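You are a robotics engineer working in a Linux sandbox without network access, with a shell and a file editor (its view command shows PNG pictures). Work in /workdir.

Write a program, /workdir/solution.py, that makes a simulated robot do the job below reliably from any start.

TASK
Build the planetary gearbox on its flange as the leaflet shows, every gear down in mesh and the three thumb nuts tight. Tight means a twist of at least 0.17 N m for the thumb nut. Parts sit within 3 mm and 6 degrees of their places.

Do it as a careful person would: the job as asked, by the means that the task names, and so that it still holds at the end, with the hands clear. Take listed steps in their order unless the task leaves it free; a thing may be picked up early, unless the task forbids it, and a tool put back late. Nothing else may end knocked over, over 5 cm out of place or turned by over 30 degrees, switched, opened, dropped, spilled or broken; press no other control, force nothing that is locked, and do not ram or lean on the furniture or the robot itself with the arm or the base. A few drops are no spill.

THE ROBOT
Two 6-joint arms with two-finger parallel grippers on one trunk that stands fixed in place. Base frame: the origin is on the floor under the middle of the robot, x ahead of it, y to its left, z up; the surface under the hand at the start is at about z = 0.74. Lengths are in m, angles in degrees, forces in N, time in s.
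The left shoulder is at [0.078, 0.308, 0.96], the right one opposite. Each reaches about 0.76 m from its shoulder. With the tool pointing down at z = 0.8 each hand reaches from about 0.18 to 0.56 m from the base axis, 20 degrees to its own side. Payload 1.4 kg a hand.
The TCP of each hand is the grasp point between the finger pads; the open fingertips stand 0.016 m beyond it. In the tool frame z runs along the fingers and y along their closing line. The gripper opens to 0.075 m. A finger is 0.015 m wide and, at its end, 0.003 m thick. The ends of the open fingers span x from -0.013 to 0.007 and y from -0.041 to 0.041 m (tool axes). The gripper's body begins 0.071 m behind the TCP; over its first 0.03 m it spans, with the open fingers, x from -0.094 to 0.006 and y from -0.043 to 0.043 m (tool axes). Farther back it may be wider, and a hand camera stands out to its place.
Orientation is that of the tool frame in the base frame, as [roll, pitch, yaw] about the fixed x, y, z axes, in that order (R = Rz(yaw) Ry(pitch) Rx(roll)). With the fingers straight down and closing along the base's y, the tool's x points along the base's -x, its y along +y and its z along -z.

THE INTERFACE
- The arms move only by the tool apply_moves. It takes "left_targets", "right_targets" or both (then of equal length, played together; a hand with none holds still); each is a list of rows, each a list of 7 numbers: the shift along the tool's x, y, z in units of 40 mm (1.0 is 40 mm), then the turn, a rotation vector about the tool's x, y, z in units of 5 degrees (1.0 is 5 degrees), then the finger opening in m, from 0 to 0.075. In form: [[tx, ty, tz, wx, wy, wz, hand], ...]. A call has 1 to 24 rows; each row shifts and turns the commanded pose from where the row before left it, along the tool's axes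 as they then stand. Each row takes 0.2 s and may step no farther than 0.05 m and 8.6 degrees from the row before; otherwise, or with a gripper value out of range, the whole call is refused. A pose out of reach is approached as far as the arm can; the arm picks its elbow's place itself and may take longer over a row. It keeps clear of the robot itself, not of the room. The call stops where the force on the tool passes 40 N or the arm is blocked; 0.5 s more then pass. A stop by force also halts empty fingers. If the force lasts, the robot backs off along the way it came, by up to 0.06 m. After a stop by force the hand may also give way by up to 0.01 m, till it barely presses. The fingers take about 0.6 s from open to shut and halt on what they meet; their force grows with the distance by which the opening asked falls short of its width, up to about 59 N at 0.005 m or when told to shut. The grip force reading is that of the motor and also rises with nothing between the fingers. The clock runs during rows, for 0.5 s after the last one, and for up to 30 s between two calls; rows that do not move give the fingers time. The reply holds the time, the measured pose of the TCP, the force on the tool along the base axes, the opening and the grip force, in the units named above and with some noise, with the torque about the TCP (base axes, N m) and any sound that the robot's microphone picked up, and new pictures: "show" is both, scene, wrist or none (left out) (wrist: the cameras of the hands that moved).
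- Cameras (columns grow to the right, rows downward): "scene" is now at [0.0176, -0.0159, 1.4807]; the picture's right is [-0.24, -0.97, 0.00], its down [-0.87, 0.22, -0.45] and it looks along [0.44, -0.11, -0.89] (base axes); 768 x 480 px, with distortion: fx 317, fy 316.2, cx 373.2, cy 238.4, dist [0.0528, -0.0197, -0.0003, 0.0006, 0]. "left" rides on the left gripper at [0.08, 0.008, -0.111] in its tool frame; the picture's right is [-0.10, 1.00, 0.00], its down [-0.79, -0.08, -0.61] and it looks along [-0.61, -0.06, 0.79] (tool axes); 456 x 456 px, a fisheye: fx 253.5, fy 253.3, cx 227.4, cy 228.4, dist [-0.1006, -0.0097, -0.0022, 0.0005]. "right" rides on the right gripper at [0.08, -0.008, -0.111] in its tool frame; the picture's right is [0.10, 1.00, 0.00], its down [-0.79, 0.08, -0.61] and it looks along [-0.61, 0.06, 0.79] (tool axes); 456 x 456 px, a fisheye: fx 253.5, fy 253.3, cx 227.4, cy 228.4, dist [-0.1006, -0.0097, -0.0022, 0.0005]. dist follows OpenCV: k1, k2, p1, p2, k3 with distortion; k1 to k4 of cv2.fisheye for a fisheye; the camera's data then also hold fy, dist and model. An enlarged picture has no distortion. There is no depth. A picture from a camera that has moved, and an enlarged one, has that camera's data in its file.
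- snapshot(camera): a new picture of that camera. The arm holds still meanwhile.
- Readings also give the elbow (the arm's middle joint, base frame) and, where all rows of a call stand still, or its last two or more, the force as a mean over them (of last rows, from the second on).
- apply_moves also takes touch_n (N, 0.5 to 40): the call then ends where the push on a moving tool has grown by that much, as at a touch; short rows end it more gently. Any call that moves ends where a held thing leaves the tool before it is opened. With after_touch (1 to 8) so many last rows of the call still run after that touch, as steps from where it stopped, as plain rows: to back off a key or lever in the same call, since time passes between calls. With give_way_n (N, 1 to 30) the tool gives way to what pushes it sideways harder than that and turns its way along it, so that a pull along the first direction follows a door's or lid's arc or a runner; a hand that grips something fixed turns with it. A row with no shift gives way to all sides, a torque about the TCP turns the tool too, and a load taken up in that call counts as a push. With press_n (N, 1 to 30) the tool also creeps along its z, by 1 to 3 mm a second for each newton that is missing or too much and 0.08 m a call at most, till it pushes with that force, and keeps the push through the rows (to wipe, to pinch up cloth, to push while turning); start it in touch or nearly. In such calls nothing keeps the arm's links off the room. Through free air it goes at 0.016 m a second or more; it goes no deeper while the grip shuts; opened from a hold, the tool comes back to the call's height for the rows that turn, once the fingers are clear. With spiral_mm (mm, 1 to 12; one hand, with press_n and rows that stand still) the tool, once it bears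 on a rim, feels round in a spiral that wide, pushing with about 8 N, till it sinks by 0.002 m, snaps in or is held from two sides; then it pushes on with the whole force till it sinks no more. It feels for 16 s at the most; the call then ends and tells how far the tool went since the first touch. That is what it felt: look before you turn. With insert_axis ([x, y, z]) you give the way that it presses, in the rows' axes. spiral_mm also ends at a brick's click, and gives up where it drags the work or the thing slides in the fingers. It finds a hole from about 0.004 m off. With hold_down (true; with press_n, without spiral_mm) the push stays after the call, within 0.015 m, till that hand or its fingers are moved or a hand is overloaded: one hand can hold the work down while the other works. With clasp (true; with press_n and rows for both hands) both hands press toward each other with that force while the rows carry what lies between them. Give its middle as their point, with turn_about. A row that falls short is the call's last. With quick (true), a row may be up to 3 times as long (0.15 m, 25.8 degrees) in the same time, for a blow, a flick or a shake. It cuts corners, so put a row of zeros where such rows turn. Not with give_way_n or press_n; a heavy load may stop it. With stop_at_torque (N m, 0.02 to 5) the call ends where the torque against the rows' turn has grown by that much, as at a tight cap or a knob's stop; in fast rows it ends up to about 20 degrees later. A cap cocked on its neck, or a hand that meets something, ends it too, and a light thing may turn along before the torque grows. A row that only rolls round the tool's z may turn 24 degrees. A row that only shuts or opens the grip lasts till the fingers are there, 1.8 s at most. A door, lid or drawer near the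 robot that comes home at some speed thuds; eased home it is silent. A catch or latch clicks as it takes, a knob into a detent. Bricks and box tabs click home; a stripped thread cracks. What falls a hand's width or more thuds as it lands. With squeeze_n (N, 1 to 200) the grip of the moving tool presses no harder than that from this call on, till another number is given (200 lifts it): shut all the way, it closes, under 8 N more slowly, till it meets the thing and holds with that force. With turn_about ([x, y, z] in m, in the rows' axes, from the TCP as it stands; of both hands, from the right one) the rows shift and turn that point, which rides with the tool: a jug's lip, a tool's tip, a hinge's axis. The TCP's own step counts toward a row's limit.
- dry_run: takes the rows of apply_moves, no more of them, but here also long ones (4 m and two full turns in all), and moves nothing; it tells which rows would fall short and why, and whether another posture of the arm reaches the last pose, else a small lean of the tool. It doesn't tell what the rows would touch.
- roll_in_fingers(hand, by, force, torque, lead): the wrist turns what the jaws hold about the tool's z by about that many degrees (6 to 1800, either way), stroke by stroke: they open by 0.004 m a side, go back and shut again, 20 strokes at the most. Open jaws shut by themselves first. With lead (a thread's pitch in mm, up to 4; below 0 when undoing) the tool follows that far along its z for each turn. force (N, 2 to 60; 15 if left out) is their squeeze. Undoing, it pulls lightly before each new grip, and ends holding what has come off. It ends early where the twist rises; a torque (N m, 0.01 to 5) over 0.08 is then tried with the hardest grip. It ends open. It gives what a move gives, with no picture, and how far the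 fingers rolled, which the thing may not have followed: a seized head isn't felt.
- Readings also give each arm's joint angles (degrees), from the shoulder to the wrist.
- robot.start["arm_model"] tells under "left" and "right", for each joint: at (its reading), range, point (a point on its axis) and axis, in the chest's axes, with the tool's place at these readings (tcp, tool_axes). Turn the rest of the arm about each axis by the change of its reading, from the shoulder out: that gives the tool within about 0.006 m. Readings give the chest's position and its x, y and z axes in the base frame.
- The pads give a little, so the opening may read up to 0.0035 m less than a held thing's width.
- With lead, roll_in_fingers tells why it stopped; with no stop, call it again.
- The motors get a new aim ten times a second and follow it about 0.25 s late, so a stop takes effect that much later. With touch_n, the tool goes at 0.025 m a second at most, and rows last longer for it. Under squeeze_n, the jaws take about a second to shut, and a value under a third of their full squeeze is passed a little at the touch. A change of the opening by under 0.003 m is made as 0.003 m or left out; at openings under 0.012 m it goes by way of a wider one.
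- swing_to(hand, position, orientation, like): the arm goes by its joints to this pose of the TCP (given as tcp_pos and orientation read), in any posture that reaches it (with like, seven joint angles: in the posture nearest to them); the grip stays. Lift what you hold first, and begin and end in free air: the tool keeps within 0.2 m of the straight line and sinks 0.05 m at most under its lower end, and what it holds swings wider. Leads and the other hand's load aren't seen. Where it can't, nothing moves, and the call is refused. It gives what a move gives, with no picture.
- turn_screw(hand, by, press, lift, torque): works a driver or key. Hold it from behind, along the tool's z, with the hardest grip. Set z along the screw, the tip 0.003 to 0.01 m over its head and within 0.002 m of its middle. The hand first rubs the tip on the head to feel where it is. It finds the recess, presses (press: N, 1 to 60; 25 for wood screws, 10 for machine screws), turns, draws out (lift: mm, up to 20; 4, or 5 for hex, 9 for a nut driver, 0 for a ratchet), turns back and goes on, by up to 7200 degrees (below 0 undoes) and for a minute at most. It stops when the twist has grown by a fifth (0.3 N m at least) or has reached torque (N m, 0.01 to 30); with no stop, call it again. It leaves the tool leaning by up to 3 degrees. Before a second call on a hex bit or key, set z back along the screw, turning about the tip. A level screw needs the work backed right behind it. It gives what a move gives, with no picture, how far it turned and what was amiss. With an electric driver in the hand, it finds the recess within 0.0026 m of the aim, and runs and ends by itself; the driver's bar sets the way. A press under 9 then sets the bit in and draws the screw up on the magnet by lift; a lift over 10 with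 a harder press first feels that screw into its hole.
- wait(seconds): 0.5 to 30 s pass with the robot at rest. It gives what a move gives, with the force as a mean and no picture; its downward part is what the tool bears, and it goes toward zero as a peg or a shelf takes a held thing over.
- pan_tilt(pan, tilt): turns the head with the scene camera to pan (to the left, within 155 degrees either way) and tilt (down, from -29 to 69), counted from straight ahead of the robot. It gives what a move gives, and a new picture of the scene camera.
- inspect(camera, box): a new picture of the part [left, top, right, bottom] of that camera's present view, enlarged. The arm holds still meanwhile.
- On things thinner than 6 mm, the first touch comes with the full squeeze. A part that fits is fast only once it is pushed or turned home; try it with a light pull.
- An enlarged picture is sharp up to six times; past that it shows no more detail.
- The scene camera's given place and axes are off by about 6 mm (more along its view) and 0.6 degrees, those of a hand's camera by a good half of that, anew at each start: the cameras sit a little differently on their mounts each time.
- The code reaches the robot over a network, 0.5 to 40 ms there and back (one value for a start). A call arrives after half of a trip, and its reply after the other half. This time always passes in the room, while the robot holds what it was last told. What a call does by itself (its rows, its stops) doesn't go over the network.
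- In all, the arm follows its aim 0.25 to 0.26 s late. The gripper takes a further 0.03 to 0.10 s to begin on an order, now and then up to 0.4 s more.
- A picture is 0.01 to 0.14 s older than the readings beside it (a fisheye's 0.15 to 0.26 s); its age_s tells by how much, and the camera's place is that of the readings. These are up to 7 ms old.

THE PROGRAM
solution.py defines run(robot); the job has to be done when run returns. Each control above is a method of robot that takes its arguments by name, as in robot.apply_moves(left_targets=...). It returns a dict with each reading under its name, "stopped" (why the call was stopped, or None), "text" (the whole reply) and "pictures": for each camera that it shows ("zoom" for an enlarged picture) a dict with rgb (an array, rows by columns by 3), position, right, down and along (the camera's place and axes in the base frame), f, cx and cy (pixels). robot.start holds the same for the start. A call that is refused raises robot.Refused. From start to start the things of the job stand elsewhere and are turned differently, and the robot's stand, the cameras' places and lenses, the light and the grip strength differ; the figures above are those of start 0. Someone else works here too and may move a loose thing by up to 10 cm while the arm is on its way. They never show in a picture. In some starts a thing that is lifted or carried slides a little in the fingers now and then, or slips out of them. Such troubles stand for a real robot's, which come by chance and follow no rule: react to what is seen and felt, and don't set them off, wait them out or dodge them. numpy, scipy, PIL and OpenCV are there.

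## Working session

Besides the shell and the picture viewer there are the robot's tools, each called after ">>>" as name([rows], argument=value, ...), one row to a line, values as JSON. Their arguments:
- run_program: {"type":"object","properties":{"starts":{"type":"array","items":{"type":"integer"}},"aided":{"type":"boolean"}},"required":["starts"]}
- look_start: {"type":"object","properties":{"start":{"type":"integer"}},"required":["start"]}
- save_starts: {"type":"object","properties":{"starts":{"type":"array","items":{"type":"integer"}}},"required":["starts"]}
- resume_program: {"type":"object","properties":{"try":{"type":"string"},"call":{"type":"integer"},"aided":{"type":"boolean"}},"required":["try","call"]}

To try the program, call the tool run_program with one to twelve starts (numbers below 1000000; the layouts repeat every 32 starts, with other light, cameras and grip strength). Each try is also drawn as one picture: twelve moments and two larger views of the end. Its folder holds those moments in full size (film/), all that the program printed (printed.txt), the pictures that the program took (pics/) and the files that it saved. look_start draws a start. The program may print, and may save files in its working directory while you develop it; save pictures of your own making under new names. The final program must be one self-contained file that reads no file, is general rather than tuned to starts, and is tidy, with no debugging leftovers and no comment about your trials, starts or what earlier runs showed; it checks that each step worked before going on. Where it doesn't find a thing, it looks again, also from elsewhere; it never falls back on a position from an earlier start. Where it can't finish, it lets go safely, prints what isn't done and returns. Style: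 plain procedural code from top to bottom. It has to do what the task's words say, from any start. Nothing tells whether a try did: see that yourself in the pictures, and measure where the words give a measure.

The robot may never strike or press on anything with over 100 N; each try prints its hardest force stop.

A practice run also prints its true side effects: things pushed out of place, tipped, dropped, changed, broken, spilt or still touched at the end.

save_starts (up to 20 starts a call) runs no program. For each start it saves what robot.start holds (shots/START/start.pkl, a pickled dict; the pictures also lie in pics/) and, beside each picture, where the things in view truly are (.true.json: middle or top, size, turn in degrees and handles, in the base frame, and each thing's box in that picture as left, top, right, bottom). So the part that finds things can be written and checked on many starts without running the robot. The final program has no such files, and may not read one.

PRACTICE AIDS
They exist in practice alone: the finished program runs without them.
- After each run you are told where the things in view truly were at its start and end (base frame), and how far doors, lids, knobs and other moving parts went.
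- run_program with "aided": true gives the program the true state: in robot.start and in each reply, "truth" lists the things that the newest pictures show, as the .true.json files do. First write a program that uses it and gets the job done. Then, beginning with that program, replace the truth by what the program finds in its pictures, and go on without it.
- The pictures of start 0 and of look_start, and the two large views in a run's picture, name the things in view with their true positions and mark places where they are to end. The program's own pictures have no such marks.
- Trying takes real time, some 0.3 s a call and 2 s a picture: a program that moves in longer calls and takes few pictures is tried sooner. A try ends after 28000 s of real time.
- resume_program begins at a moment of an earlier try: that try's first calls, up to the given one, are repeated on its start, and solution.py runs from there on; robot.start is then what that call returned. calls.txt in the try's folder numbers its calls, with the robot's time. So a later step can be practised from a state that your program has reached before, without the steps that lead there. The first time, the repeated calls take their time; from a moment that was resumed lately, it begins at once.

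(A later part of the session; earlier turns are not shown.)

```bash
cd /workdir; cat src/30_shapes.py src/35_parts.py src/40_fit.py
```

```text
# ---------------------------------------------------------------- shapes: edges to look for, and solids that hide them

def shape():
    return {"points": [], "tangents": [], "walls": [], "tubes": [], "hulls": [], "bulk": []}


def add_circle(s, radius, z, at=(0, 0), span=(0, 2 * np.pi)):
    count = int(np.clip(radius * 7, 24, 150) * (span[1] - span[0]) / (2 * np.pi)) + 1
    a = span[0] + (np.arange(count) + 0.5) / count * (span[1] - span[0])
    s["points"].append(np.c_[at[0] + radius * np.cos(a), at[1] + radius * np.sin(a), np.full(count, z)])
    s["tangents"].append(np.c_[-np.sin(a), np.cos(a), np.zeros(count)])


def add_line(s, corners, pitch=1.2):
    corners = np.array(corners, float)
    for a, b in zip(corners, corners[1:]):
        count = max(1, int(norm(b - a) / pitch))
        s["points"].append(a + np.outer((np.arange(count) + 0.5) / count, b - a))
        s["tangents"].append(np.tile(unit(b - a), (count, 1)))


def add_tube(s, radius, low, high, at=(0, 0), bore=0.0, wall=True):
    s["tubes"].append((at[0], at[1], bore, radius, low, high))
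    if wall:
        s["walls"].append((at[0], at[1], radius, low, high))
        s["bulk"].append((at[0], at[1], radius, low, high))


def add_hull(s, corners):
    planes = np.unique(np.round(ConvexHull(corners).equations, 4), axis=0)
    middle = np.mean(corners, axis=0)
    s["hulls"].append((planes, middle, norm(np.array(corners) - middle).max()))


def finished(s):
    """Joins the edges up, and spreads points over the bulk's walls for keeping clear of it."""
    skin = [[x, y, 0] + polar(radius, a, z) for x, y, radius, low, high in s["bulk"]
            for a in np.linspace(0, 2 * np.pi, max(6, int(radius * 1.5)) if radius else 1, endpoint=False)
            for z in np.linspace(low, high, int(np.ceil((high - low) / 6)) + 1)]
    return dict(s, points=np.vstack(s["points"]), tangents=np.vstack(s["tangents"]), skin=np.array(skin))


def outline(s, eye):
    """Points and tangents of a shape's edges, with the outlines of its round walls as seen from eye."""
    points, tangents = [s["points"]], [s["tangents"]]
    for x, y, radius, low, high in s["walls"]:
        away = np.hypot(eye[0] - x, eye[1] - y)
        if away > radius * 1.05:
            z = np.arange(low + 0.6, high - 0.4, 1.0 if high - low < 35 else 2.0)
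            for side in (-1, 1):
                a = np.arctan2(eye[1] - y, eye[0] - x) + side * np.arccos(radius / away)
                points.append(np.outer(z, UP) + [x, y, 0] + polar(radius, a))
                tangents.append(np.tile(UP, (len(z), 1)))
    return np.vstack(points), np.vstack(tangents)


def within_radius(P, D, x, y, radius):
    """Where the rays P + t D enter and leave an upright cylinder."""
    ox, oy = P[:, 0] - x, P[:, 1] - y
    a = D[:, 0] ** 2 + D[:, 1] ** 2 + 1e-12
    b = ox * D[:, 0] + oy * D[:, 1]
    square = b * b - a * (ox * ox + oy * oy - radius * radius)
    root = np.sqrt(np.maximum(square, 0))
    return (-b - root) / a, (-b + root) / a


def hidden_by(s, P, eye, grow=-0.12):
    """Which of the points P the shape, grown by so much, hides from eye (all in the shape's frame)."""
    D = eye - P
    rise = np.where(np.abs(D[:, 2]) < 1e-9, 1e-9, D[:, 2])
    hidden = np.zeros(len(P), bool)
    for x, y, bore, radius, low, high in s["tubes"]:
        t0, t1 = (low - grow - P[:, 2]) / rise, (high + grow - P[:, 2]) / rise
        enter, leave = within_radius(P, D, x, y, radius + grow)
        enter = np.maximum(np.maximum(enter, np.minimum(t0, t1)), 0)
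        leave = np.minimum(np.minimum(leave, np.maximum(t0, t1)), 1)
        hit = leave > enter
        if bore > 0:
            first, last = within_radius(P, D, x, y, bore - grow)
            hit &= (enter < first) | (leave > last)
        hidden |= hit
    ray = unit(D)
    for planes, middle, size in s["hulls"]:
        to = middle - P
        near = np.flatnonzero(~hidden & ((to * to).sum(1) - (to * ray).sum(1) ** 2 < (size + max(grow, 0)) ** 2))
        if len(near):
            depth = P[near] @ planes[:, :3].T + planes[:, 3] - grow
            rate = D[near] @ planes[:, :3].T
            t = -depth / np.where(np.abs(rate) < 1e-9, 1e-9, rate)
            enter = np.where(rate < 0, t, 0).max(1).clip(0)
            hidden[near] = np.where(rate >= 0, t, 1).min(1).clip(None, 1) > enter
    return hidden


FINGER = np.array([  # height along the tool, back edge, front edge, inner face, outer face
    [16, -2.2, 6.5, 0, 2.4], [11, -8.1, 6.55, 0, 3.56], [6, -12.6, 6.6, 0, 4.37], [0, -17.9, 6.65, 0.07, 5.42],
    [-8, -25.1, 6.7, 0.57, 6.73], [-14, -30.4, 6.75, 0.92, 8.06], [-24, -39.3, 6.85, 1.5, 12.25],
    [-36, -50, 6.95, 2.17, 17.13], [-52, -72, 7, 3, 24], [-64, -94, 7, 3, 25]])


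@functools.lru_cache(maxsize=None)
def gripper_shape(width):
    s = shape()
    for side in (1, -1):
        corners = np.array([[(x, side * (width / 2 + y), z) for x in (back, front) for y in (inner, outer)]
                            for z, back, front, inner, outer in FINGER])
        for k in (0, 2, 3):
            add_line(s, corners[:8, k], 0.8)
        add_line(s, [(5.8, side * (width / 2 + y), 16) for y in (0.5, 2.0)], 0.25)
        for first, last in ((0, 3), (3, 5), (5, 7), (7, 9)):
            add_hull(s, corners[first:last + 1].reshape(-1, 3))
    add_hull(s, [(x, y, z) for x in (-94, 8) for y in (-48, 48) for z in (-62, -100)])
    return finished(s)


# ---------------------------------------------------------------- the parts, each in a frame at the middle of its underside

THIRDS = np.array([0, 120, 240]) * DEG
STUD_RADIUS, STUD_TOP, PIN_RADIUS = 49.0, 103.0, 24.0


def add_disc(s, radius, low, high, bore=0.0):
    add_tube(s, radius, low, high, bore=bore)
    add_circle(s, radius, low)
    add_circle(s, radius, high)


def add_pin(s, radius, low, high, chamfer, at=(0, 0)):
    add_tube(s, radius, low, high - 1.3 * chamfer, at)
    add_tube(s, radius - chamfer, high - 1.3 * chamfer, high, at, wall=False)
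    add_circle(s, radius - chamfer, high, at)
    add_circle(s, radius, low, at)
    s["bulk"].append((at[0], at[1], radius - chamfer, high - 1, high))


def add_gear(s, high, bore=0.0):
    """Twelve teeth with pointed ends."""
    add_tube(s, 9.5, 0, high, bore=bore, wall=False)
    s["bulk"].append((0, 0, 13.5, 0, high))
    flank = [(9.2, -1.65), (11, -1.65), (13.5, -0.4), (13.5, 0.4), (11, 1.65), (9.2, 1.65)]
    end = [(9.2, -0.8), (12.8, 0), (9.2, 0.8)]
    for a in np.arange(12) * 30 * DEG:
        T = upright(yaw=a)
        add_hull(s, apply(T, [(x, y, z) for x, y in flank for z in (2, high - 2)] + [(x, y, z) for x, y in end for z in (0, high)]))
        add_line(s, apply(T, [(9.7, -0.95, high), (13.35, 0, high), (9.7, 0.95, high)]))
        add_line(s, apply(T, [(13.5, 0, 3), (13.5, 0, high - 3)]), 4.0)
        add_circle(s, 9.5, high, span=(a + 7 * DEG, a + 23 * DEG))


def add_lugged_wall(s, high, solid):
    s["walls"].append((0, 0, 44, 0, high))
    s["bulk"].append((0, 0, 44, 0, high))
    for a in THIRDS:
        at, T = polar(STUD_RADIUS, a), upright(yaw=a)
        for z in (0, high):
            add_circle(s, 8, z, at, (a - 80 * DEG, a + 80 * DEG))
            add_circle(s, 44, z, span=(a + 11.8 * DEG, a + 108.2 * DEG))
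            for side in (1, -1):
                add_line(s, apply(T, [(50.4, side * 7.88, z), (43.1, side * 9, z)]))
        add_circle(s, 2.82, high, at)
        s["bulk"].append((at[0], at[1], 8.5, 0, high))
        if solid:
            add_tube(s, 8, 0, high, at, bore=2.8)
            add_hull(s, apply(T, [(x, side * y, z) for x, y in ((43.1, 9), (46.2, 8)) for side in (1, -1) for z in (0, high)]))


def part_shape(kind):
    s = dict(shape(), kind=kind)
    if kind == "flange":
        add_disc(s, 60, 0, 20, bore=14.9)
        add_tube(s, 15, 0, 9.8, bore=10, wall=False)
        for radius, z in ((15.15, 20), (14.85, 9.8), (10, 9.8)):
            add_circle(s, radius, z)
        for a in THIRDS:
            add_pin(s, 2.45, 20, STUD_TOP, 1.0, polar(STUD_RADIUS, a))
    if kind == "bush":
        add_disc(s, 19, 9.6, 17.6, bore=8.3)
        add_tube(s, 14.6, 0, 9.6, bore=8.3)
        add_circle(s, 9.55, 17.6)
        add_circle(s, 14.6, 0.8)
    if kind in ("blue", "orange"):
        low = 22 if kind == "blue" else 16
        add_disc(s, 28.95, low, low + 8)
        for a in THIRDS:
            add_pin(s, 4, low + 8, low + 24, 1.45, polar(PIN_RADIUS, a))
        add_tube(s, 7.9, 0, low) if kind == "blue" else add_gear(s, low)
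    if kind == "ring":
        add_lugged_wall(s, 26, True)
        add_tube(s, 44, 0, 26, bore=38.4, wall=False)
        add_tube(s, 43, 14, 24, bore=35.5, wall=False)
        s["bulk"].append((0, 0, 34.5, 14, 26))
        for a in np.arange(36) * 10 * DEG:
            add_line(s, apply(upright(yaw=a), [(38.2, -0.8, 26), (34.8, 0, 26), (38.2, 0.8, 26)]), 1.4)
            add_circle(s, 38.35, 26, span=(a + 2.5 * DEG, a + 7.5 * DEG))
    if kind == "cover":
        add_lugged_wall(s, 15, False)
        add_disc(s, 13, 15, 27, bore=5.4)
        add_circle(s, 5.44, 27)
    if kind == "planet":
        add_gear(s, 18, 4.1)
        add_circle(s, 5.08, 18)
        add_circle(s, 4.1, 17.05)
    if kind == "red":
        add_gear(s, 18)
        add_pin(s, 4.9, 18, 48, 1.6)
    if kind == "nut":
        add_disc(s, 11.8, 3.8, 12.8, bore=2.8)
        add_tube(s, 7.45, 0, 3.8)
        add_circle(s, 2.8, 12.8)
        add_circle(s, 7.45, 0)
    if kind == "holder":
        corners = np.array([polar(20 * 2 ** 0.5, a * DEG) for a in range(45, 406, 90)])
        for scale, z in ((1, 0), (1, 27), (0.4, 27)):
            add_line(s, corners * scale + z * UP)
        for corner in corners[:4]:
            add_line(s, [corner, corner + 27 * UP])
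            s["bulk"].append((corner[0] * 0.7, corner[1] * 0.7, 8, 0, 27))
        add_hull(s, np.vstack([corners, corners + 27 * UP]))
        s["bulk"].append((0, 0, 20, 0, 27))
    if kind == "leaflet":
        add_line(s, [(0, 210, 1), (0, -210, 1), (148.5, -210, 257), (148.5, 210, 257), (0, 210, 1)], 5.0)
        s["bulk"] += [(148.5 * (1 + side * share), y, 0, 257 * (1 - share), 257 * (1 - share))
                      for y in np.linspace(-210, 210, 36) for share in np.linspace(0, 1, 25) for side in (-1, 1) if side < 0 or abs(y) > 200]
    return finished(s)


COUNT = {"flange": 1, "bush": 1, "blue": 1, "orange": 1, "ring": 2, "planet": 6, "red": 1, "cover": 1, "nut": 3, "holder": 1, "leaflet": 1}
# The turn after which a part looks the same again; round ones have none.
PERIOD = {"flange": 120, "blue": 120, "orange": 120, "ring": 120, "cover": 120, "planet": 30, "red": 30, "holder": 90}
SHAPES = {kind: part_shape(kind) for kind in COUNT}
SIZE = {kind: norm(s["skin"][:, :2]).max() for kind, s in SHAPES.items()}
HEIGHT = {kind: s["skin"][:, 2].max() for kind, s in SHAPES.items()}
things = []


def add_thing(kind, T):
    things.append({"kind": kind, "T": T, "where": "table"})
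    return things[-1]


def the(kind, where=None):
    return [thing for thing in things if thing["kind"] == kind and where in (None, thing["where"])]


def stack():
    return [thing for thing in things if thing["where"] == "stack"]


def middle_of(thing):
    return apply(thing["T"], UP * HEIGHT[thing["kind"]] / 2)


def group_of(thing):
    """A thing's shape, or for the flange those of all that is built on it, each with its place in the thing's frame."""
    members = [thing] + (stack() if thing["kind"] == "flange" else [])
    return [(SHAPES[member["kind"]], inverse(thing["T"]) @ member["T"]) for member in members]


def move_thing(thing, T):
    for member in stack() if thing["kind"] == "flange" else []:
        member["T"] = T @ inverse(thing["T"]) @ member["T"]
    thing["T"] = T


def neighbours(thing):
    """The shapes and poses of what may hide a thing."""
    return [(SHAPES[other["kind"]], other["T"]) for other in things
            if other is not thing and other["where"] != "hand" and norm(other["T"][:2, 3] - thing["T"][:2, 3]) < 130
            and not (thing["kind"] == "flange" and other["where"] == "stack")]


# ---------------------------------------------------------------- fitting shapes to the edges in pictures

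def project(view, P):
    """Pixels of points given in the frame in which view["pose"] is the camera's pose."""
    C = (P - view["pose"][:3, 3]) @ view["pose"][:3, :3]
    depth = np.maximum(C[..., 2], 1e-6)
    x, y = C[..., 0] / depth, C[..., 1] / depth
    d = view["dist"]
    if view["model"] == "fisheye":
        r = np.hypot(C[..., 0], C[..., 1]) + 1e-9
        a = np.arctan2(r, C[..., 2])
        scale = a * (1 + d[0] * a ** 2 + d[1] * a ** 4 + d[2] * a ** 6 + d[3] * a ** 8) / r
        scale = np.where(a < 1.3, scale, 1e3)
        x, y = C[..., 0] * scale, C[..., 1] * scale
    elif view["model"] == "radial":
        r2 = np.minimum(x * x + y * y, 2.5)
        k = 1 + d[0] * r2 + d[1] * r2 ** 2 + d[4] * r2 ** 3
        x, y = x * k + 2 * d[2] * x * y + d[3] * (r2 + 2 * x * x), y * k + d[2] * (r2 + 2 * y * y) + 2 * d[3] * x * y
    return np.stack([view["f"] * x + view["cx"], view["fy"] * y + view["cy"]], -1)


def make_view(picture, pose=None):
    axes = Rotation.from_matrix(np.array([picture["right"], picture["down"], picture["along"]]).T).as_matrix()
    given = frame(np.array(picture["position"]) * 1000, axes)
    image = np.asarray(picture["rgb"], np.float32)
    fine = np.abs(cv2.Sobel(cv2.GaussianBlur(image, (0, 0), 0.9), cv2.CV_32F, 1, 0, ksize=1)) / 2
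    return {"given": given, "pose": given if pose is None else pose, "image": image, "f": picture["f"],
            "fy": picture.get("fy", picture["f"]), "cx": picture["cx"], "cy": picture["cy"],
            "model": picture.get("model"), "dist": picture.get("dist"), "blockers": [],
            "noise": max(0.35, float(np.percentile(norm(fine), 35)))}


def in_picture(view, pixels, margin=3):
    rows, columns = view["image"].shape[:2]
    return ((pixels[..., 0] > margin) & (pixels[..., 0] < columns - 1 - margin)
            & (pixels[..., 1] > margin) & (pixels[..., 1] < rows - 1 - margin))


def sample(image, pixels):
    grid = np.ascontiguousarray(pixels.reshape(-1, pixels.shape[-2], 2), np.float32)
    values = cv2.remap(image, grid, None, cv2.INTER_LINEAR, borderMode=cv2.BORDER_REPLICATE)
    return values.reshape(pixels.shape[:-1] + image.shape[2:])


def seen(view, P, bodies):
    """Which points are in the picture and hidden neither by the bodies nor by the view's own blockers."""
    eye = view["pose"][:3, 3]
    free = in_picture(view, project(view, P))
    for s, T, grow in [(s, T, -0.12) for s, T in bodies] + view["blockers"]:
        back = inverse(T)
        free[free] = ~hidden_by(s, apply(back, P[free]), apply(back, eye), grow)
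    return free


def visible_edges(view, group, T, others=()):
    """The edges that a view shows of a rigid group of (shape, place in T), in the frame of T."""
    points, tangents = [], []
    for s, place in group:
        P, D = outline(s, apply(inverse(T @ place), view["pose"][:3, 3]))
        points.append(apply(place, P))
        tangents.append(D @ place[:3, :3].T)
    P, D = np.vstack(points), np.vstack(tangents)
    free = seen(view, apply(T, P), [(s, T @ place) for s, place in group] + list(others))
    return P[free], D[free]


def pixels_and_normals(view, T, P, D):
    pixels = project(view, apply(T, P))
    along = unit(project(view, apply(T, P + 0.05 * D)) - pixels)
    return pixels, along[:, ::-1] * [1, -1]


def scale_at(view, p):
    """Pixels per mm."""
    return view["f"] / norm(p - view["pose"][:3, 3])


def find_edges(view, pixels, normals, reach):
    """For each model point, the offset along its normal of the likeliest edge, and that edge's strength (0 to 1)."""
    half = int(np.ceil(reach)) + 3
    steps = np.arange(-half, half + 1.0)
    line = pixels[:, None] + steps[:, None] * normals[:, None]
    sideways = (normals[:, ::-1] * [1, -1])[:, None]
    profile = sum(sample(view["image"], line + k * sideways) for k in (-2, -1, 0, 1, 2)) / 5
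    slope = norm((profile[:, 3:-1] - profile[:, 1:-3]) * 0.3 + (profile[:, 4:] - profile[:, :-4]) * 0.1)
    before, here, after = slope[:, :-2], slope[:, 1:-1], slope[:, 2:]
    offset = steps[3:-3] + 0.5 * (before - after) / np.minimum(before - 2 * here + after, -1e-6)
    excess = np.maximum(here - 1.2 * view["noise"], 0)
    strength = excess / (excess + 2.0 + view["noise"]) * ((here >= before) & (here > after))
    best = (strength * np.exp(-0.5 * (offset / (0.7 * reach)) ** 2)).argmax(1)
    rows = np.arange(len(pixels))
    return offset[rows, best].clip(-half, half), strength[rows, best]


def covariance(spread):
    return spread if np.ndim(spread) == 2 else np.diag(np.square(spread, dtype=float))


def refine(views, group, T, prior, spread, others=(), reach=1.5):
    """Pulls the pose T of a group onto the edges in the views, held by a prior pose with the given spread.

    Returns the pose, the share of its visible edges that the pictures confirm, and its covariance."""
    stiffness = np.linalg.inv(covariance(spread))
    support = 0.0
    for stage, fraction in enumerate((1, 1, 0.7, 0.5, 0.35, 0.25, 0.15, 0.1, 0.1)):
        if stage % 4 == 0:
            edges = [visible_edges(view, group, T, others) for view in views]
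        rows, misses, strengths, widths = [], [], [], []
        for view, (P, D) in zip(views, edges):
            if len(P) == 0:
                continue
            pixels, normals = pixels_and_normals(view, T, P, D)
            width = max(2.0, reach * fraction * scale_at(view, T[:3, 3]))
            miss, strength = find_edges(view, pixels, normals, width)
            rows.append(np.stack([((project(view, apply(nudged(T, d), P)) - pixels) * normals).sum(1) / d.sum()
                                  for d in np.diag([0.01] * 3 + [1e-4] * 3)], 1))
            misses.append(miss)
            strengths.append(strength)
            widths.append(np.full(len(P), width))
        if sum(map(len, misses)) < 12:
            return T, 0.0, np.linalg.inv(stiffness)
        J, miss, strength, width = map(np.concatenate, (rows, misses, strengths, widths))
        step = np.zeros(6)
        for _ in range(4):
            weight = strength / (1 + ((miss - J @ step) / (0.3 * width)) ** 2) ** 2 / (0.9 * width) ** 2
            H = J.T @ (J * weight[:, None]) + stiffness
            step = np.linalg.solve(H, J.T @ (weight * miss) + stiffness @ difference(prior, T))
        T = nudged(T, step)
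        support = np.mean(np.minimum(2 * strength, 1) * np.exp(-0.5 * ((miss - J @ step) / 0.9) ** 2))
    return T, float(support), np.linalg.inv(H)


def edge_maps(view, blur):
    """For eight directions, how much each pixel looks like an edge across that direction, widened by blur pixels."""
    key = ("maps", round(blur))
    if key not in view:
        smooth = cv2.GaussianBlur(view["image"], (0, 0), 1.0)
        gx, gy = (cv2.Sobel(smooth, cv2.CV_32F, dx, 1 - dx) / 8 for dx in (1, 0))
        xx, xy, yy = (cv2.GaussianBlur((a * b).sum(2), (0, 0), 0.8) for a, b in ((gx, gx), (gx, gy), (gy, gy)))
        maps = []
        for a in np.arange(8) * np.pi / 8:
            across = (xx + yy + np.cos(2 * a) * (xx - yy)) / 2 + np.sin(2 * a) * xy
            edge = np.sqrt(across.clip(0)) - 1.6 * np.sqrt((xx + yy - across).clip(0)) - 0.5 * view["noise"]
            edge = (edge.clip(0) / (edge.clip(0) + 1.5 + view["noise"])).astype(np.float32)
            if key[1] >= 1:
                edge = cv2.dilate(edge, cv2.getStructuringElement(cv2.MORPH_ELLIPSE, (2 * (key[1] // 2) + 1,) * 2))
                edge = cv2.GaussianBlur(edge, (0, 0), 0.5 * key[1])
            maps.append(edge)
        view[key] = np.array(maps)
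    return view[key]


def sweep(views, group, poses, shifts, step, others=()):
    """Scores of the group at each of the poses, moved by each of the shifts."""
    scores = np.zeros((len(poses), len(shifts)))
    for i, U in enumerate(poses):
        count = 0
        for view in views:
            P, D = visible_edges(view, group, U, others)
            if len(P) == 0:
                continue
            pick = np.linspace(0, len(P) - 1, min(len(P), 260)).astype(int)
            normals = pixels_and_normals(view, U, P[pick], D[pick])[1]
            way = np.round(np.arctan2(normals[:, 1], normals[:, 0]) / (np.pi / 8)).astype(int) % 8
            maps = edge_maps(view, 0.6 * step * scale_at(view, U[:3, 3]))
            for first in range(0, len(shifts), 200):
                pixels = project(view, apply(U, P[pick]) + shifts[first:first + 200, None])
                inside = in_picture(view, pixels, 0)
                pixels = (pixels * inside[..., None] + 0.5).astype(int)
                scores[i, first:first + 200] += (maps[way, pixels[..., 1], pixels[..., 0]] * inside).mean(1) * len(P)
            count += len(P)
        scores[i] /= max(count, 30)
    return scores


def disc_of_shifts(radius, step, heights=(0,)):
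    line = np.arange(-np.ceil(radius / step), np.ceil(radius / step) + 1) * step
    grid = np.stack(np.meshgrid(line, line, np.array(heights, float)), -1).reshape(-1, 3)
    return grid[norm(grid[:, :2]) <= radius + 0.01]


def spun(T, reach, step):
    """T turned about its own axis, up to reach either way."""
    count = int(reach / step + 0.5)
    return [T @ upright(yaw=k * reach / max(count, 1)) for k in range(-count, count + 1)]


def search(views, group, poses, shifts, step, spread, others=(), tries=3):
    """Sweeps round the poses, refines the best few distinct candidates and returns the best fit."""
    scores = sweep(views, group, poses, shifts, step, others)
    fits = []
    for _ in range(tries):
        i, j = np.unravel_index(scores.argmax(), scores.shape)
        if scores[i, j] <= 0:
            break
        start = shifted(poses[i], shifts[j])
        prior = shifted(start, [0, 0, -shifts[j][2]])
        fits.append(refine(views, group, start, prior, spread, others, reach=max(1.0, 1.2 * step)))
        scores[max(0, i - 1):i + 2, norm(shifts - shifts[j]) < 2.3 * step] = 0
    return max(fits, key=lambda fit: fit[1]) if fits else (poses[0], 0.0, covariance(spread))
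```

```bash
cd /workdir; cat src/50_look.py src/55_survey.py
```

```text
# ---------------------------------------------------------------- looking with a hand's camera

def zoom_box(view, p, half, least):
    rows, columns = view["image"].shape[:2]
    size = np.array([columns, rows])
    reach = size / rows * np.clip(half * scale_at(view, p), least, rows / 2 - 1)
    middle = np.clip(project(view, p), reach, size - reach)
    return [int(round(x)) for x in (*(middle - reach), *(middle + reach))]


def look(arm, p, half):
    """An enlarged picture of what lies within half of the point p."""
    hand = arm["hand"]
    box = zoom_box(dict(arm["lens"], pose=tool_now(arm) @ arm["mount"]), p, half, 38)
    reply = arm["robot"].inspect(camera=hand, box=box)
    view = make_view(reply["pictures"]["zoom"])
    sharpen_joints(arm, arm["q"], view["given"] @ inverse(arm["given mount"]), 8000)
    trace_picture(hand, reply)  #DBG
    view["number"] = CUR["pic"]  #DBG
    return posed(arm, view)


def posed(arm, view):
    """Sets a view's pose, and what of the hand is in its way, from the arm as it stands."""
    tool = tool_now(arm)
    view["pose"] = tool @ arm["mount"]
    view["blockers"] = [(gripper_shape(round(arm["width"])), tool, 0.9)]
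    if arm["held"]:
        view["blockers"].append((SHAPES[arm["held"]["kind"]], tool @ arm["hold"], 0.9))
    return view


def calibrate_mount(arm):
    """Finds how the camera sits on the hand from the outline of the fingers at two openings."""
    views, groups = [], []
    for opening in (60, 25):
        relax(arm, 6, opening)
        views.append(dict(look(arm, apply(tool_now(arm), [-8, 0, -6]), opening / 2 + 24), pose=arm["given mount"], blockers=[]))
        groups.append([(gripper_shape(arm["width"]), np.eye(4))])
    shifts = np.stack(np.meshgrid(*[np.arange(-9, 9.1, 1.0)] * 3), -1).reshape(-1, 3)
    scores = sum(sweep([view], group, [np.eye(4)], shifts, 1.5)[0] for view, group in zip(views, groups))
    T, prior = frame(shifts[scores.argmax()]), np.eye(4)
    loose = np.array([4, 4, 4, 0.3 * DEG, 0.3 * DEG, 0.3 * DEG])
    for _ in range(2):
        first, first_support, spread = refine(views[:1], groups[0], T, prior, loose)
        T, support, _ = refine(views[1:], groups[1], first, first, spread)
    trace("mount", arm["hand"], difference(T, np.eye(4)) / SC, first_support, support)  #DBG
    arm["mount"] = inverse(T) @ arm["given mount"]
    return min(first_support, support) > 0.5


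def expected_spread(arm, T):
    """How the fit of the landmark at T depends on the arm's errors, and the covariance that it is expected to have."""
    J = jacobian(arm, arm["now"], T[:3, 3])
    H = np.c_[-J @ error_terms(arm, arm["now"]), -np.eye(6)[:, :3], np.eye(6)[:, [0, 1, 5]]]
    unmodelled = J @ np.diag(np.square(np.array([0.1, 0.05, 0.05, 0.08, 0.08, 0.1]) * DEG)) @ J.T
    return H, H @ arm["doubt"] @ H.T + unmodelled + covariance([0.25, 0.25, 0.25, 0.1 * DEG, 0.1 * DEG, 0.1 * DEG])


def set_landmark(arm, thing, shift, yaw):
    arm["landmark"] = thing
    arm["doubt"][14:], arm["doubt"][:, 14:] = 0, 0
    arm["doubt"][14:, 14:] = covariance([shift, shift, yaw])


def fit_landmark(arm, view, radius):
    """Finds the landmark, which stands on the table, in a view within radius of where it is thought to be."""
    thing = arm["landmark"]
    T, spread = thing["T"], expected_spread(arm, thing["T"])[1]
    step = np.clip(radius / 6, 1.2, max(2.0, SIZE[thing["kind"]] / 13))
    sway = 2.5 * np.sqrt(spread[2, 2])
    heights = np.arange(-int(sway / (3 * step)), int(sway / (3 * step)) + 1) * 3 * step
    turning = min(2.5 * np.sqrt(spread[5, 5]), PERIOD.get(thing["kind"], 0) / 2 * DEG)
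    shifts = disc_of_shifts(radius, step, heights)
    loose = spread + covariance([radius / 2, radius / 2, 0, 0, 0, turning / 2])
    T, support, _ = search([view], group_of(thing), spun(T, turning, step / SIZE[thing["kind"]]), shifts, step, loose, neighbours(thing))
    return T, support


def locate(arm, thing, radius=8.0, view=None):
    """Measures a thing on the table in a picture, and from it the arm's own errors. Returns the view, or None."""
    if arm["landmark"] is not thing:
        set_landmark(arm, thing, 3.0, 5 * DEG)
    radius = max(radius, 2.5 * np.sqrt(np.trace(expected_spread(arm, thing["T"])[1][:2, :2])))
    view = view or look(arm, middle_of(thing), max(SIZE[thing["kind"]], HEIGHT[thing["kind"]] * 0.6) + radius)
    T, support = fit_landmark(arm, view, radius)
    if thing["kind"] not in PERIOD:
        T = T @ upright(yaw=yaw_of(inverse(T) @ thing["T"]))
    H, spread = expected_spread(arm, thing["T"])
    miss = difference(T, thing["T"])
    surprise = miss @ np.linalg.solve(spread, miss)
    trace("locate", arm["hand"], thing["kind"], "sup", support, "miss", miss / SC, "surprise", float(surprise), "radius", float(radius))  #DBG
    trace_fit(view, group_of(thing), T, neighbours(thing), support)  #DBG
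    if support < LEAST_SUPPORT.get(thing["kind"], 0.55):
        return None
    if surprise > 30:
        move_thing(thing, nudged(thing["T"], miss * [1, 1, 0, 0, 0, 1]))
        set_landmark(arm, thing, 10.0, 10 * DEG)
        H, spread = expected_spread(arm, thing["T"])
    T, support, after = refine([view], group_of(thing), T, thing["T"], spread, neighbours(thing), reach=0.8)
    gain = arm["doubt"] @ H.T @ np.linalg.inv(spread)
    change = gain @ difference(T, thing["T"])
    arm["doubt"] += covariance(0.01 * ERROR_SPREAD) - gain @ (spread - after) @ gain.T
    arm["errors"][:14] += change[:14]
    move_thing(thing, nudged(thing["T"], np.array([change[14], change[15], 0, 0, 0, change[16]])))
    before = view["pose"]
    view["seen at"] = posed(arm, view)["pose"] @ inverse(before) @ T
    trace("   left", difference(view["seen at"], thing["T"]) / SC, "T", thing["T"][:2, 3], yaw_of(thing["T"]) / DEG)  #DBG
    return view


LEAST_SUPPORT = {"cover": 0.4}


# ---------------------------------------------------------------- surveying the table with the head's camera

CELL = 2.0
GRID = np.stack(np.meshgrid(np.arange(120, 1000, CELL), np.arange(-860, 860, CELL), [TABLE], indexing="ij"), -1)[:, :, 0]
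# For each kind: its colour, and the inner radius, outer radius and height of the patch that shows this colour from above.
PATCH = {"flange": ("grey", 0, 60, 14), "cover": ("dull", 0, 45, 10), "ring": ("dull", 34, 47, 18), "blue": ("blue", 0, 26, 25),
         "orange": ("warm", 0, 29, 21), "red": ("red", 0, 12, 11), "planet": ("grey", 0, 13, 12), "bush": ("warm", 0, 19, 13),
         "nut": ("warm", 0, 12, 9), "holder": ("warm", 0, 28, 12)}
# How parts come to lie when they do not stand: tilts of their axis.
LYING = {"blue": [44.0]}
scene = {"lift": 0.0, "edges": None}


def from_above(view):
    """The log of a picture's colours laid out on the table's plane, and how far inside the picture each cell is."""
    pixels = project(view, GRID)
    size = np.array(view["image"].shape[1::-1])
    return np.log(sample(view["image"], pixels) + 4), np.minimum(pixels, size - 1 - pixels).min(-1)


def hue_of(colours):
    return colours[..., [0, 2]] - colours[..., 1:2]


def find_table(view):
    """The table's edges, as lines with outward normals."""
    colours, inside = from_above(view)
    colours = cv2.GaussianBlur(colours, (0, 0), 1.5)
    usual = np.median(colours[(np.abs(GRID[..., 0] - 480) < 120) & (np.abs(GRID[..., 1]) < 400) & (inside > 0)], axis=0)
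    wood = (norm(hue_of(colours - usual)) < 0.11) & (colours[..., 1] > usual[1] - 0.5) & (inside > 0)
    _, labels, stats, _ = cv2.connectedComponentsWithStats(cv2.morphologyEx(wood.astype(np.uint8), cv2.MORPH_OPEN, np.ones((9, 9))))
    scene["edges"] = ConvexHull(GRID[labels == 1 + stats[1:, cv2.CC_STAT_AREA].argmax()][:, :2]).equations


def room_to_edge(p):
    return -(p[..., :2] @ scene["edges"][:, :2].T + scene["edges"][:, 2]).max(-1)


def colour_maps(views):
    """For each colour, how much each cell of the table looks like it, taken from the view that shows the cell best."""
    best, tints = np.zeros(GRID.shape[:2]), np.zeros(GRID.shape, np.float32)
    top = room_to_edge(GRID[::4, ::4]).repeat(4, 0).repeat(4, 1)[:GRID.shape[0], :GRID.shape[1]] > 3
    for rank, view in enumerate(views):
        colours, inside = from_above(view)
        valid = top & (inside > 0)
        if valid.sum() < 500:
            continue
        wood = (valid & (norm(hue_of(colours) - np.median(hue_of(colours[valid]), axis=0)) < 0.09)).astype(np.float32)
        tint = colours - cv2.blur(colours * wood[..., None], (61, 61)) / (cv2.blur(wood, (61, 61))[..., None] + 1e-4)
        merit = np.where(valid, inside + 1 if rank else 0.5, 0)
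        tints[merit > best], best = tint[merit > best], np.maximum(best, merit)
    (red, blue), light = np.moveaxis(hue_of(tints), -1, 0), tints[..., 1]
    ramp = lambda x, low, high: np.clip((x - low) / (high - low), 0, 1)
    grey = ramp(blue - red, 0.14, 0.24) * ramp(blue, 0.06, 0.12) * ramp(blue - red, 0.85, 0.65)
    maps = {"grey": grey, "dull": grey * ramp(light, 0.35, 0.2), "blue": ramp(blue - red, 0.65, 0.85),
            "red": ramp(red, 0.3, 0.45) * ramp(light, -0.3, -0.5)}
    maps["warm"] = np.maximum.reduce([ramp(-blue, 0.06, 0.16), ramp(light, 0.05, 0.15), ramp(-light, 0.3, 0.5)]) * (1 - np.maximum.reduce(list(maps.values())))
    return maps


def spots_for(kind, maps, eye):
    """The likeliest places of a kind's middle, best first."""
    colour, inner, outer, height = PATCH[kind]
    reach = int(outer / CELL) + 5
    radii = np.hypot(*np.mgrid[-reach:reach + 1, -reach:reach + 1]) * CELL
    patch, round_it = (radii >= inner) & (radii <= outer), ((radii > outer + 3) & (radii <= outer + 9)) | (radii < inner - 8)
    score = cv2.filter2D(maps[colour], -1, (patch / patch.sum() - 0.7 * round_it / round_it.sum()).astype(np.float32))
    spots = []
    while score.max() > 0.13 and len(spots) < COUNT[kind] + 14:
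        p = GRID[np.unravel_index(score.argmax(), score.shape)]
        score[norm(GRID[..., :2] - p[:2]) < outer + 8] = 0
        spots.append(p + (eye - p) * height / (eye[2] - TABLE) * [1, 1, 0])
    return spots


def lying_pose(kind, p, way, tilt, spin):
    """A part with its middle over p, its axis tipped by tilt toward way."""
    R = turn((0, 0, way)) @ turn((0, tilt, 0)) @ turn((0, 0, spin))
    middle = R @ UP * HEIGHT[kind] / 2
    return frame((p[0] - middle[0], p[1] - middle[1], TABLE - (SHAPES[kind]["skin"] @ R.T)[:, 2].min()), R)


def best_view(views, p):
    """The enlarged view that has p most in its middle, or else the whole one."""
    inside = [min(*pixel, *(view["image"].shape[1::-1] - pixel)) for view in views[1:] for pixel in [project(view, p)]]
    return views[1 + int(np.argmax(inside))] if max(inside) > 25 else views[0]


def fit_from_head(views, group, poses, radius, tilting=0.6 * DEG, height=2.5):
    view, step = best_view(views, poses[0][:3, 3] + 15 * UP), 2.0
    others = [(SHAPES[thing["kind"]], thing["T"]) for thing in things if norm(thing["T"][:2, 3] - poses[0][:2, 3]) < 130
              and thing["where"] == "table" and thing["kind"] != group[0][0]["kind"]]
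    spread = [radius, radius, height, tilting, tilting, 10 * DEG]
    T, support, _ = search([view], group, poses, disc_of_shifts(radius, step), step, spread, others, tries=2)
    trace_fit(view, group, T, others, support)  #DBG
    return T, support


def level(T):
    return upright(T[0, 3], T[1, 3], TABLE, yaw_of(T))


def taken(kind, p):
    """Whether a known thing stands where a part of this kind would have to be at p."""
    for thing in things:
        apart = norm(middle_of(thing)[:2] - p[:2])
        if thing["kind"] == "leaflet":
            x, y, _ = apply(inverse(thing["T"]), p)
            if x > 0 and abs(y) < 210 + 0.45 * x:
                return True
        elif thing["where"] == "table" and apart < 0.7 * (SIZE[thing["kind"]] + SIZE[kind]):
            return True
    return False


def missing(kind):
    return COUNT[kind] - len(the(kind))


def find_flange(views, spots):
    """Looks for the flange, with what is built on it, first where it was."""
    known = the("flange")
    group = group_of(known[0]) if known else [(SHAPES["flange"], np.eye(4))]
    starts = [spun(thing["T"], 6 * DEG, 3 * DEG) for thing in known] + [spun(frame(p), (180 if stack() else 60) * DEG, 4 * DEG) for p in spots[:4]]
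    for poses in starts:
        T, support = fit_from_head(views, group, poses, 14, height=2.5 if known else 12)
        if support > 0.55:
            if not known:
                scene["lift"] += TABLE - T[2, 3]
            move_thing((known or [add_thing("flange", level(T))])[0], level(T))
            return True
    return False


def find_leaflet(view):
    behind = shifted(frame(the("flange")[0]["T"][:3, 3]), [150, 0, 0])
    T, support, _ = search([view], [(SHAPES["leaflet"], np.eye(4))], spun(behind, 20 * DEG, 1.5 * DEG), disc_of_shifts(140, 6), 6,
                           [20, 20, 3, DEG, DEG, 5 * DEG])
    trace_fit(view, [(SHAPES["leaflet"], np.eye(4))], T, [], support)  #DBG
    add_thing("leaflet", level(T) if support > 0.35 else shifted(behind, [-40, 0, 0]))


def find_parts(views, kind, spots):
    group, turning = [(SHAPES[kind], np.eye(4))], PERIOD.get(kind, 0) / 2 * DEG
    least = 0.46 if kind == "planet" else 0.62
    for tilt in [0] + LYING.get(kind, []):
        fits = []
        for p in spots:
            if taken(kind, p) or sum(support > least + 0.15 for _, support in fits) >= missing(kind):
                continue
            if tilt == 0:
                T, support = fit_from_head(views, group, spun(frame(p), turning, 2.5 / SIZE[kind]), 22 if kind == "holder" else 11)
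                fits.append((level(T), support))
            else:
                poses = [lying_pose(kind, p, way, tilt * DEG, spin) for way in np.arange(24) * 15 * DEG for spin in np.arange(4) * turning / 2]
                T, support = fit_from_head(views, group, poses, 13, 4 * DEG)
                fits.append((T, support))
        trace("survey", kind, tilt, np.array([support for _, support in fits]))  #DBG
        for T, support in sorted(fits, key=lambda fit: -fit[1]):
            if support > least and missing(kind) and not taken(kind, T[:3, 3]):
                add_thing(kind, T)


def head_view(picture):
    view = make_view(picture)
    return dict(view, pose=shifted(view["pose"], scene["lift"] * UP))


def survey_views(robot, pan, tilt):
    """The whole picture of the table, then enlarged ones that together cover the part within reach."""
    reply = robot.pan_tilt(pan=pan, tilt=tilt)
    trace_picture("scene", reply)  #DBG
    views = [head_view(reply["pictures"]["scene"])]
    views[0]["number"] = CUR["pic"]  #DBG
    if scene["edges"] is None:
        find_table(views[0])
    front = GRID[room_to_edge(GRID[:, GRID.shape[1] // 2]).clip(None, 0).argmax(), 0, 0]
    for ahead, sides in ((115, (-400, 0, 400)), (365, (-420, 0, 420))):
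        for side in sides:
            reply = robot.inspect(camera="scene", box=zoom_box(views[0], np.array([front + ahead, side, TABLE]), 155, 40))
            trace_picture("scene", reply)  #DBG
            views.append(head_view(reply["pictures"]["zoom"]))
            views[-1]["number"] = CUR["pic"]  #DBG
    return views


def read_survey(views):
    """Finds the flange and all loose things anew. Returns whether the flange was seen."""
    things[:] = [thing for thing in things if thing["where"] != "table" or thing["kind"] in ("flange", "leaflet")]
    maps, eye = colour_maps(views), views[0]["pose"][:3, 3]
    if not find_flange(views, spots_for("flange", maps, eye)):
        return False
    if missing("leaflet"):
        for view in views:
            view["pose"] = shifted(view["given"], scene["lift"] * UP)
        find_table(views[0])
        find_leaflet(views[0])
        maps = colour_maps(views)
    for kind in list(PATCH)[1:]:
        if missing(kind):
            find_parts(views, kind, spots_for(kind, maps, eye))
    return True
```

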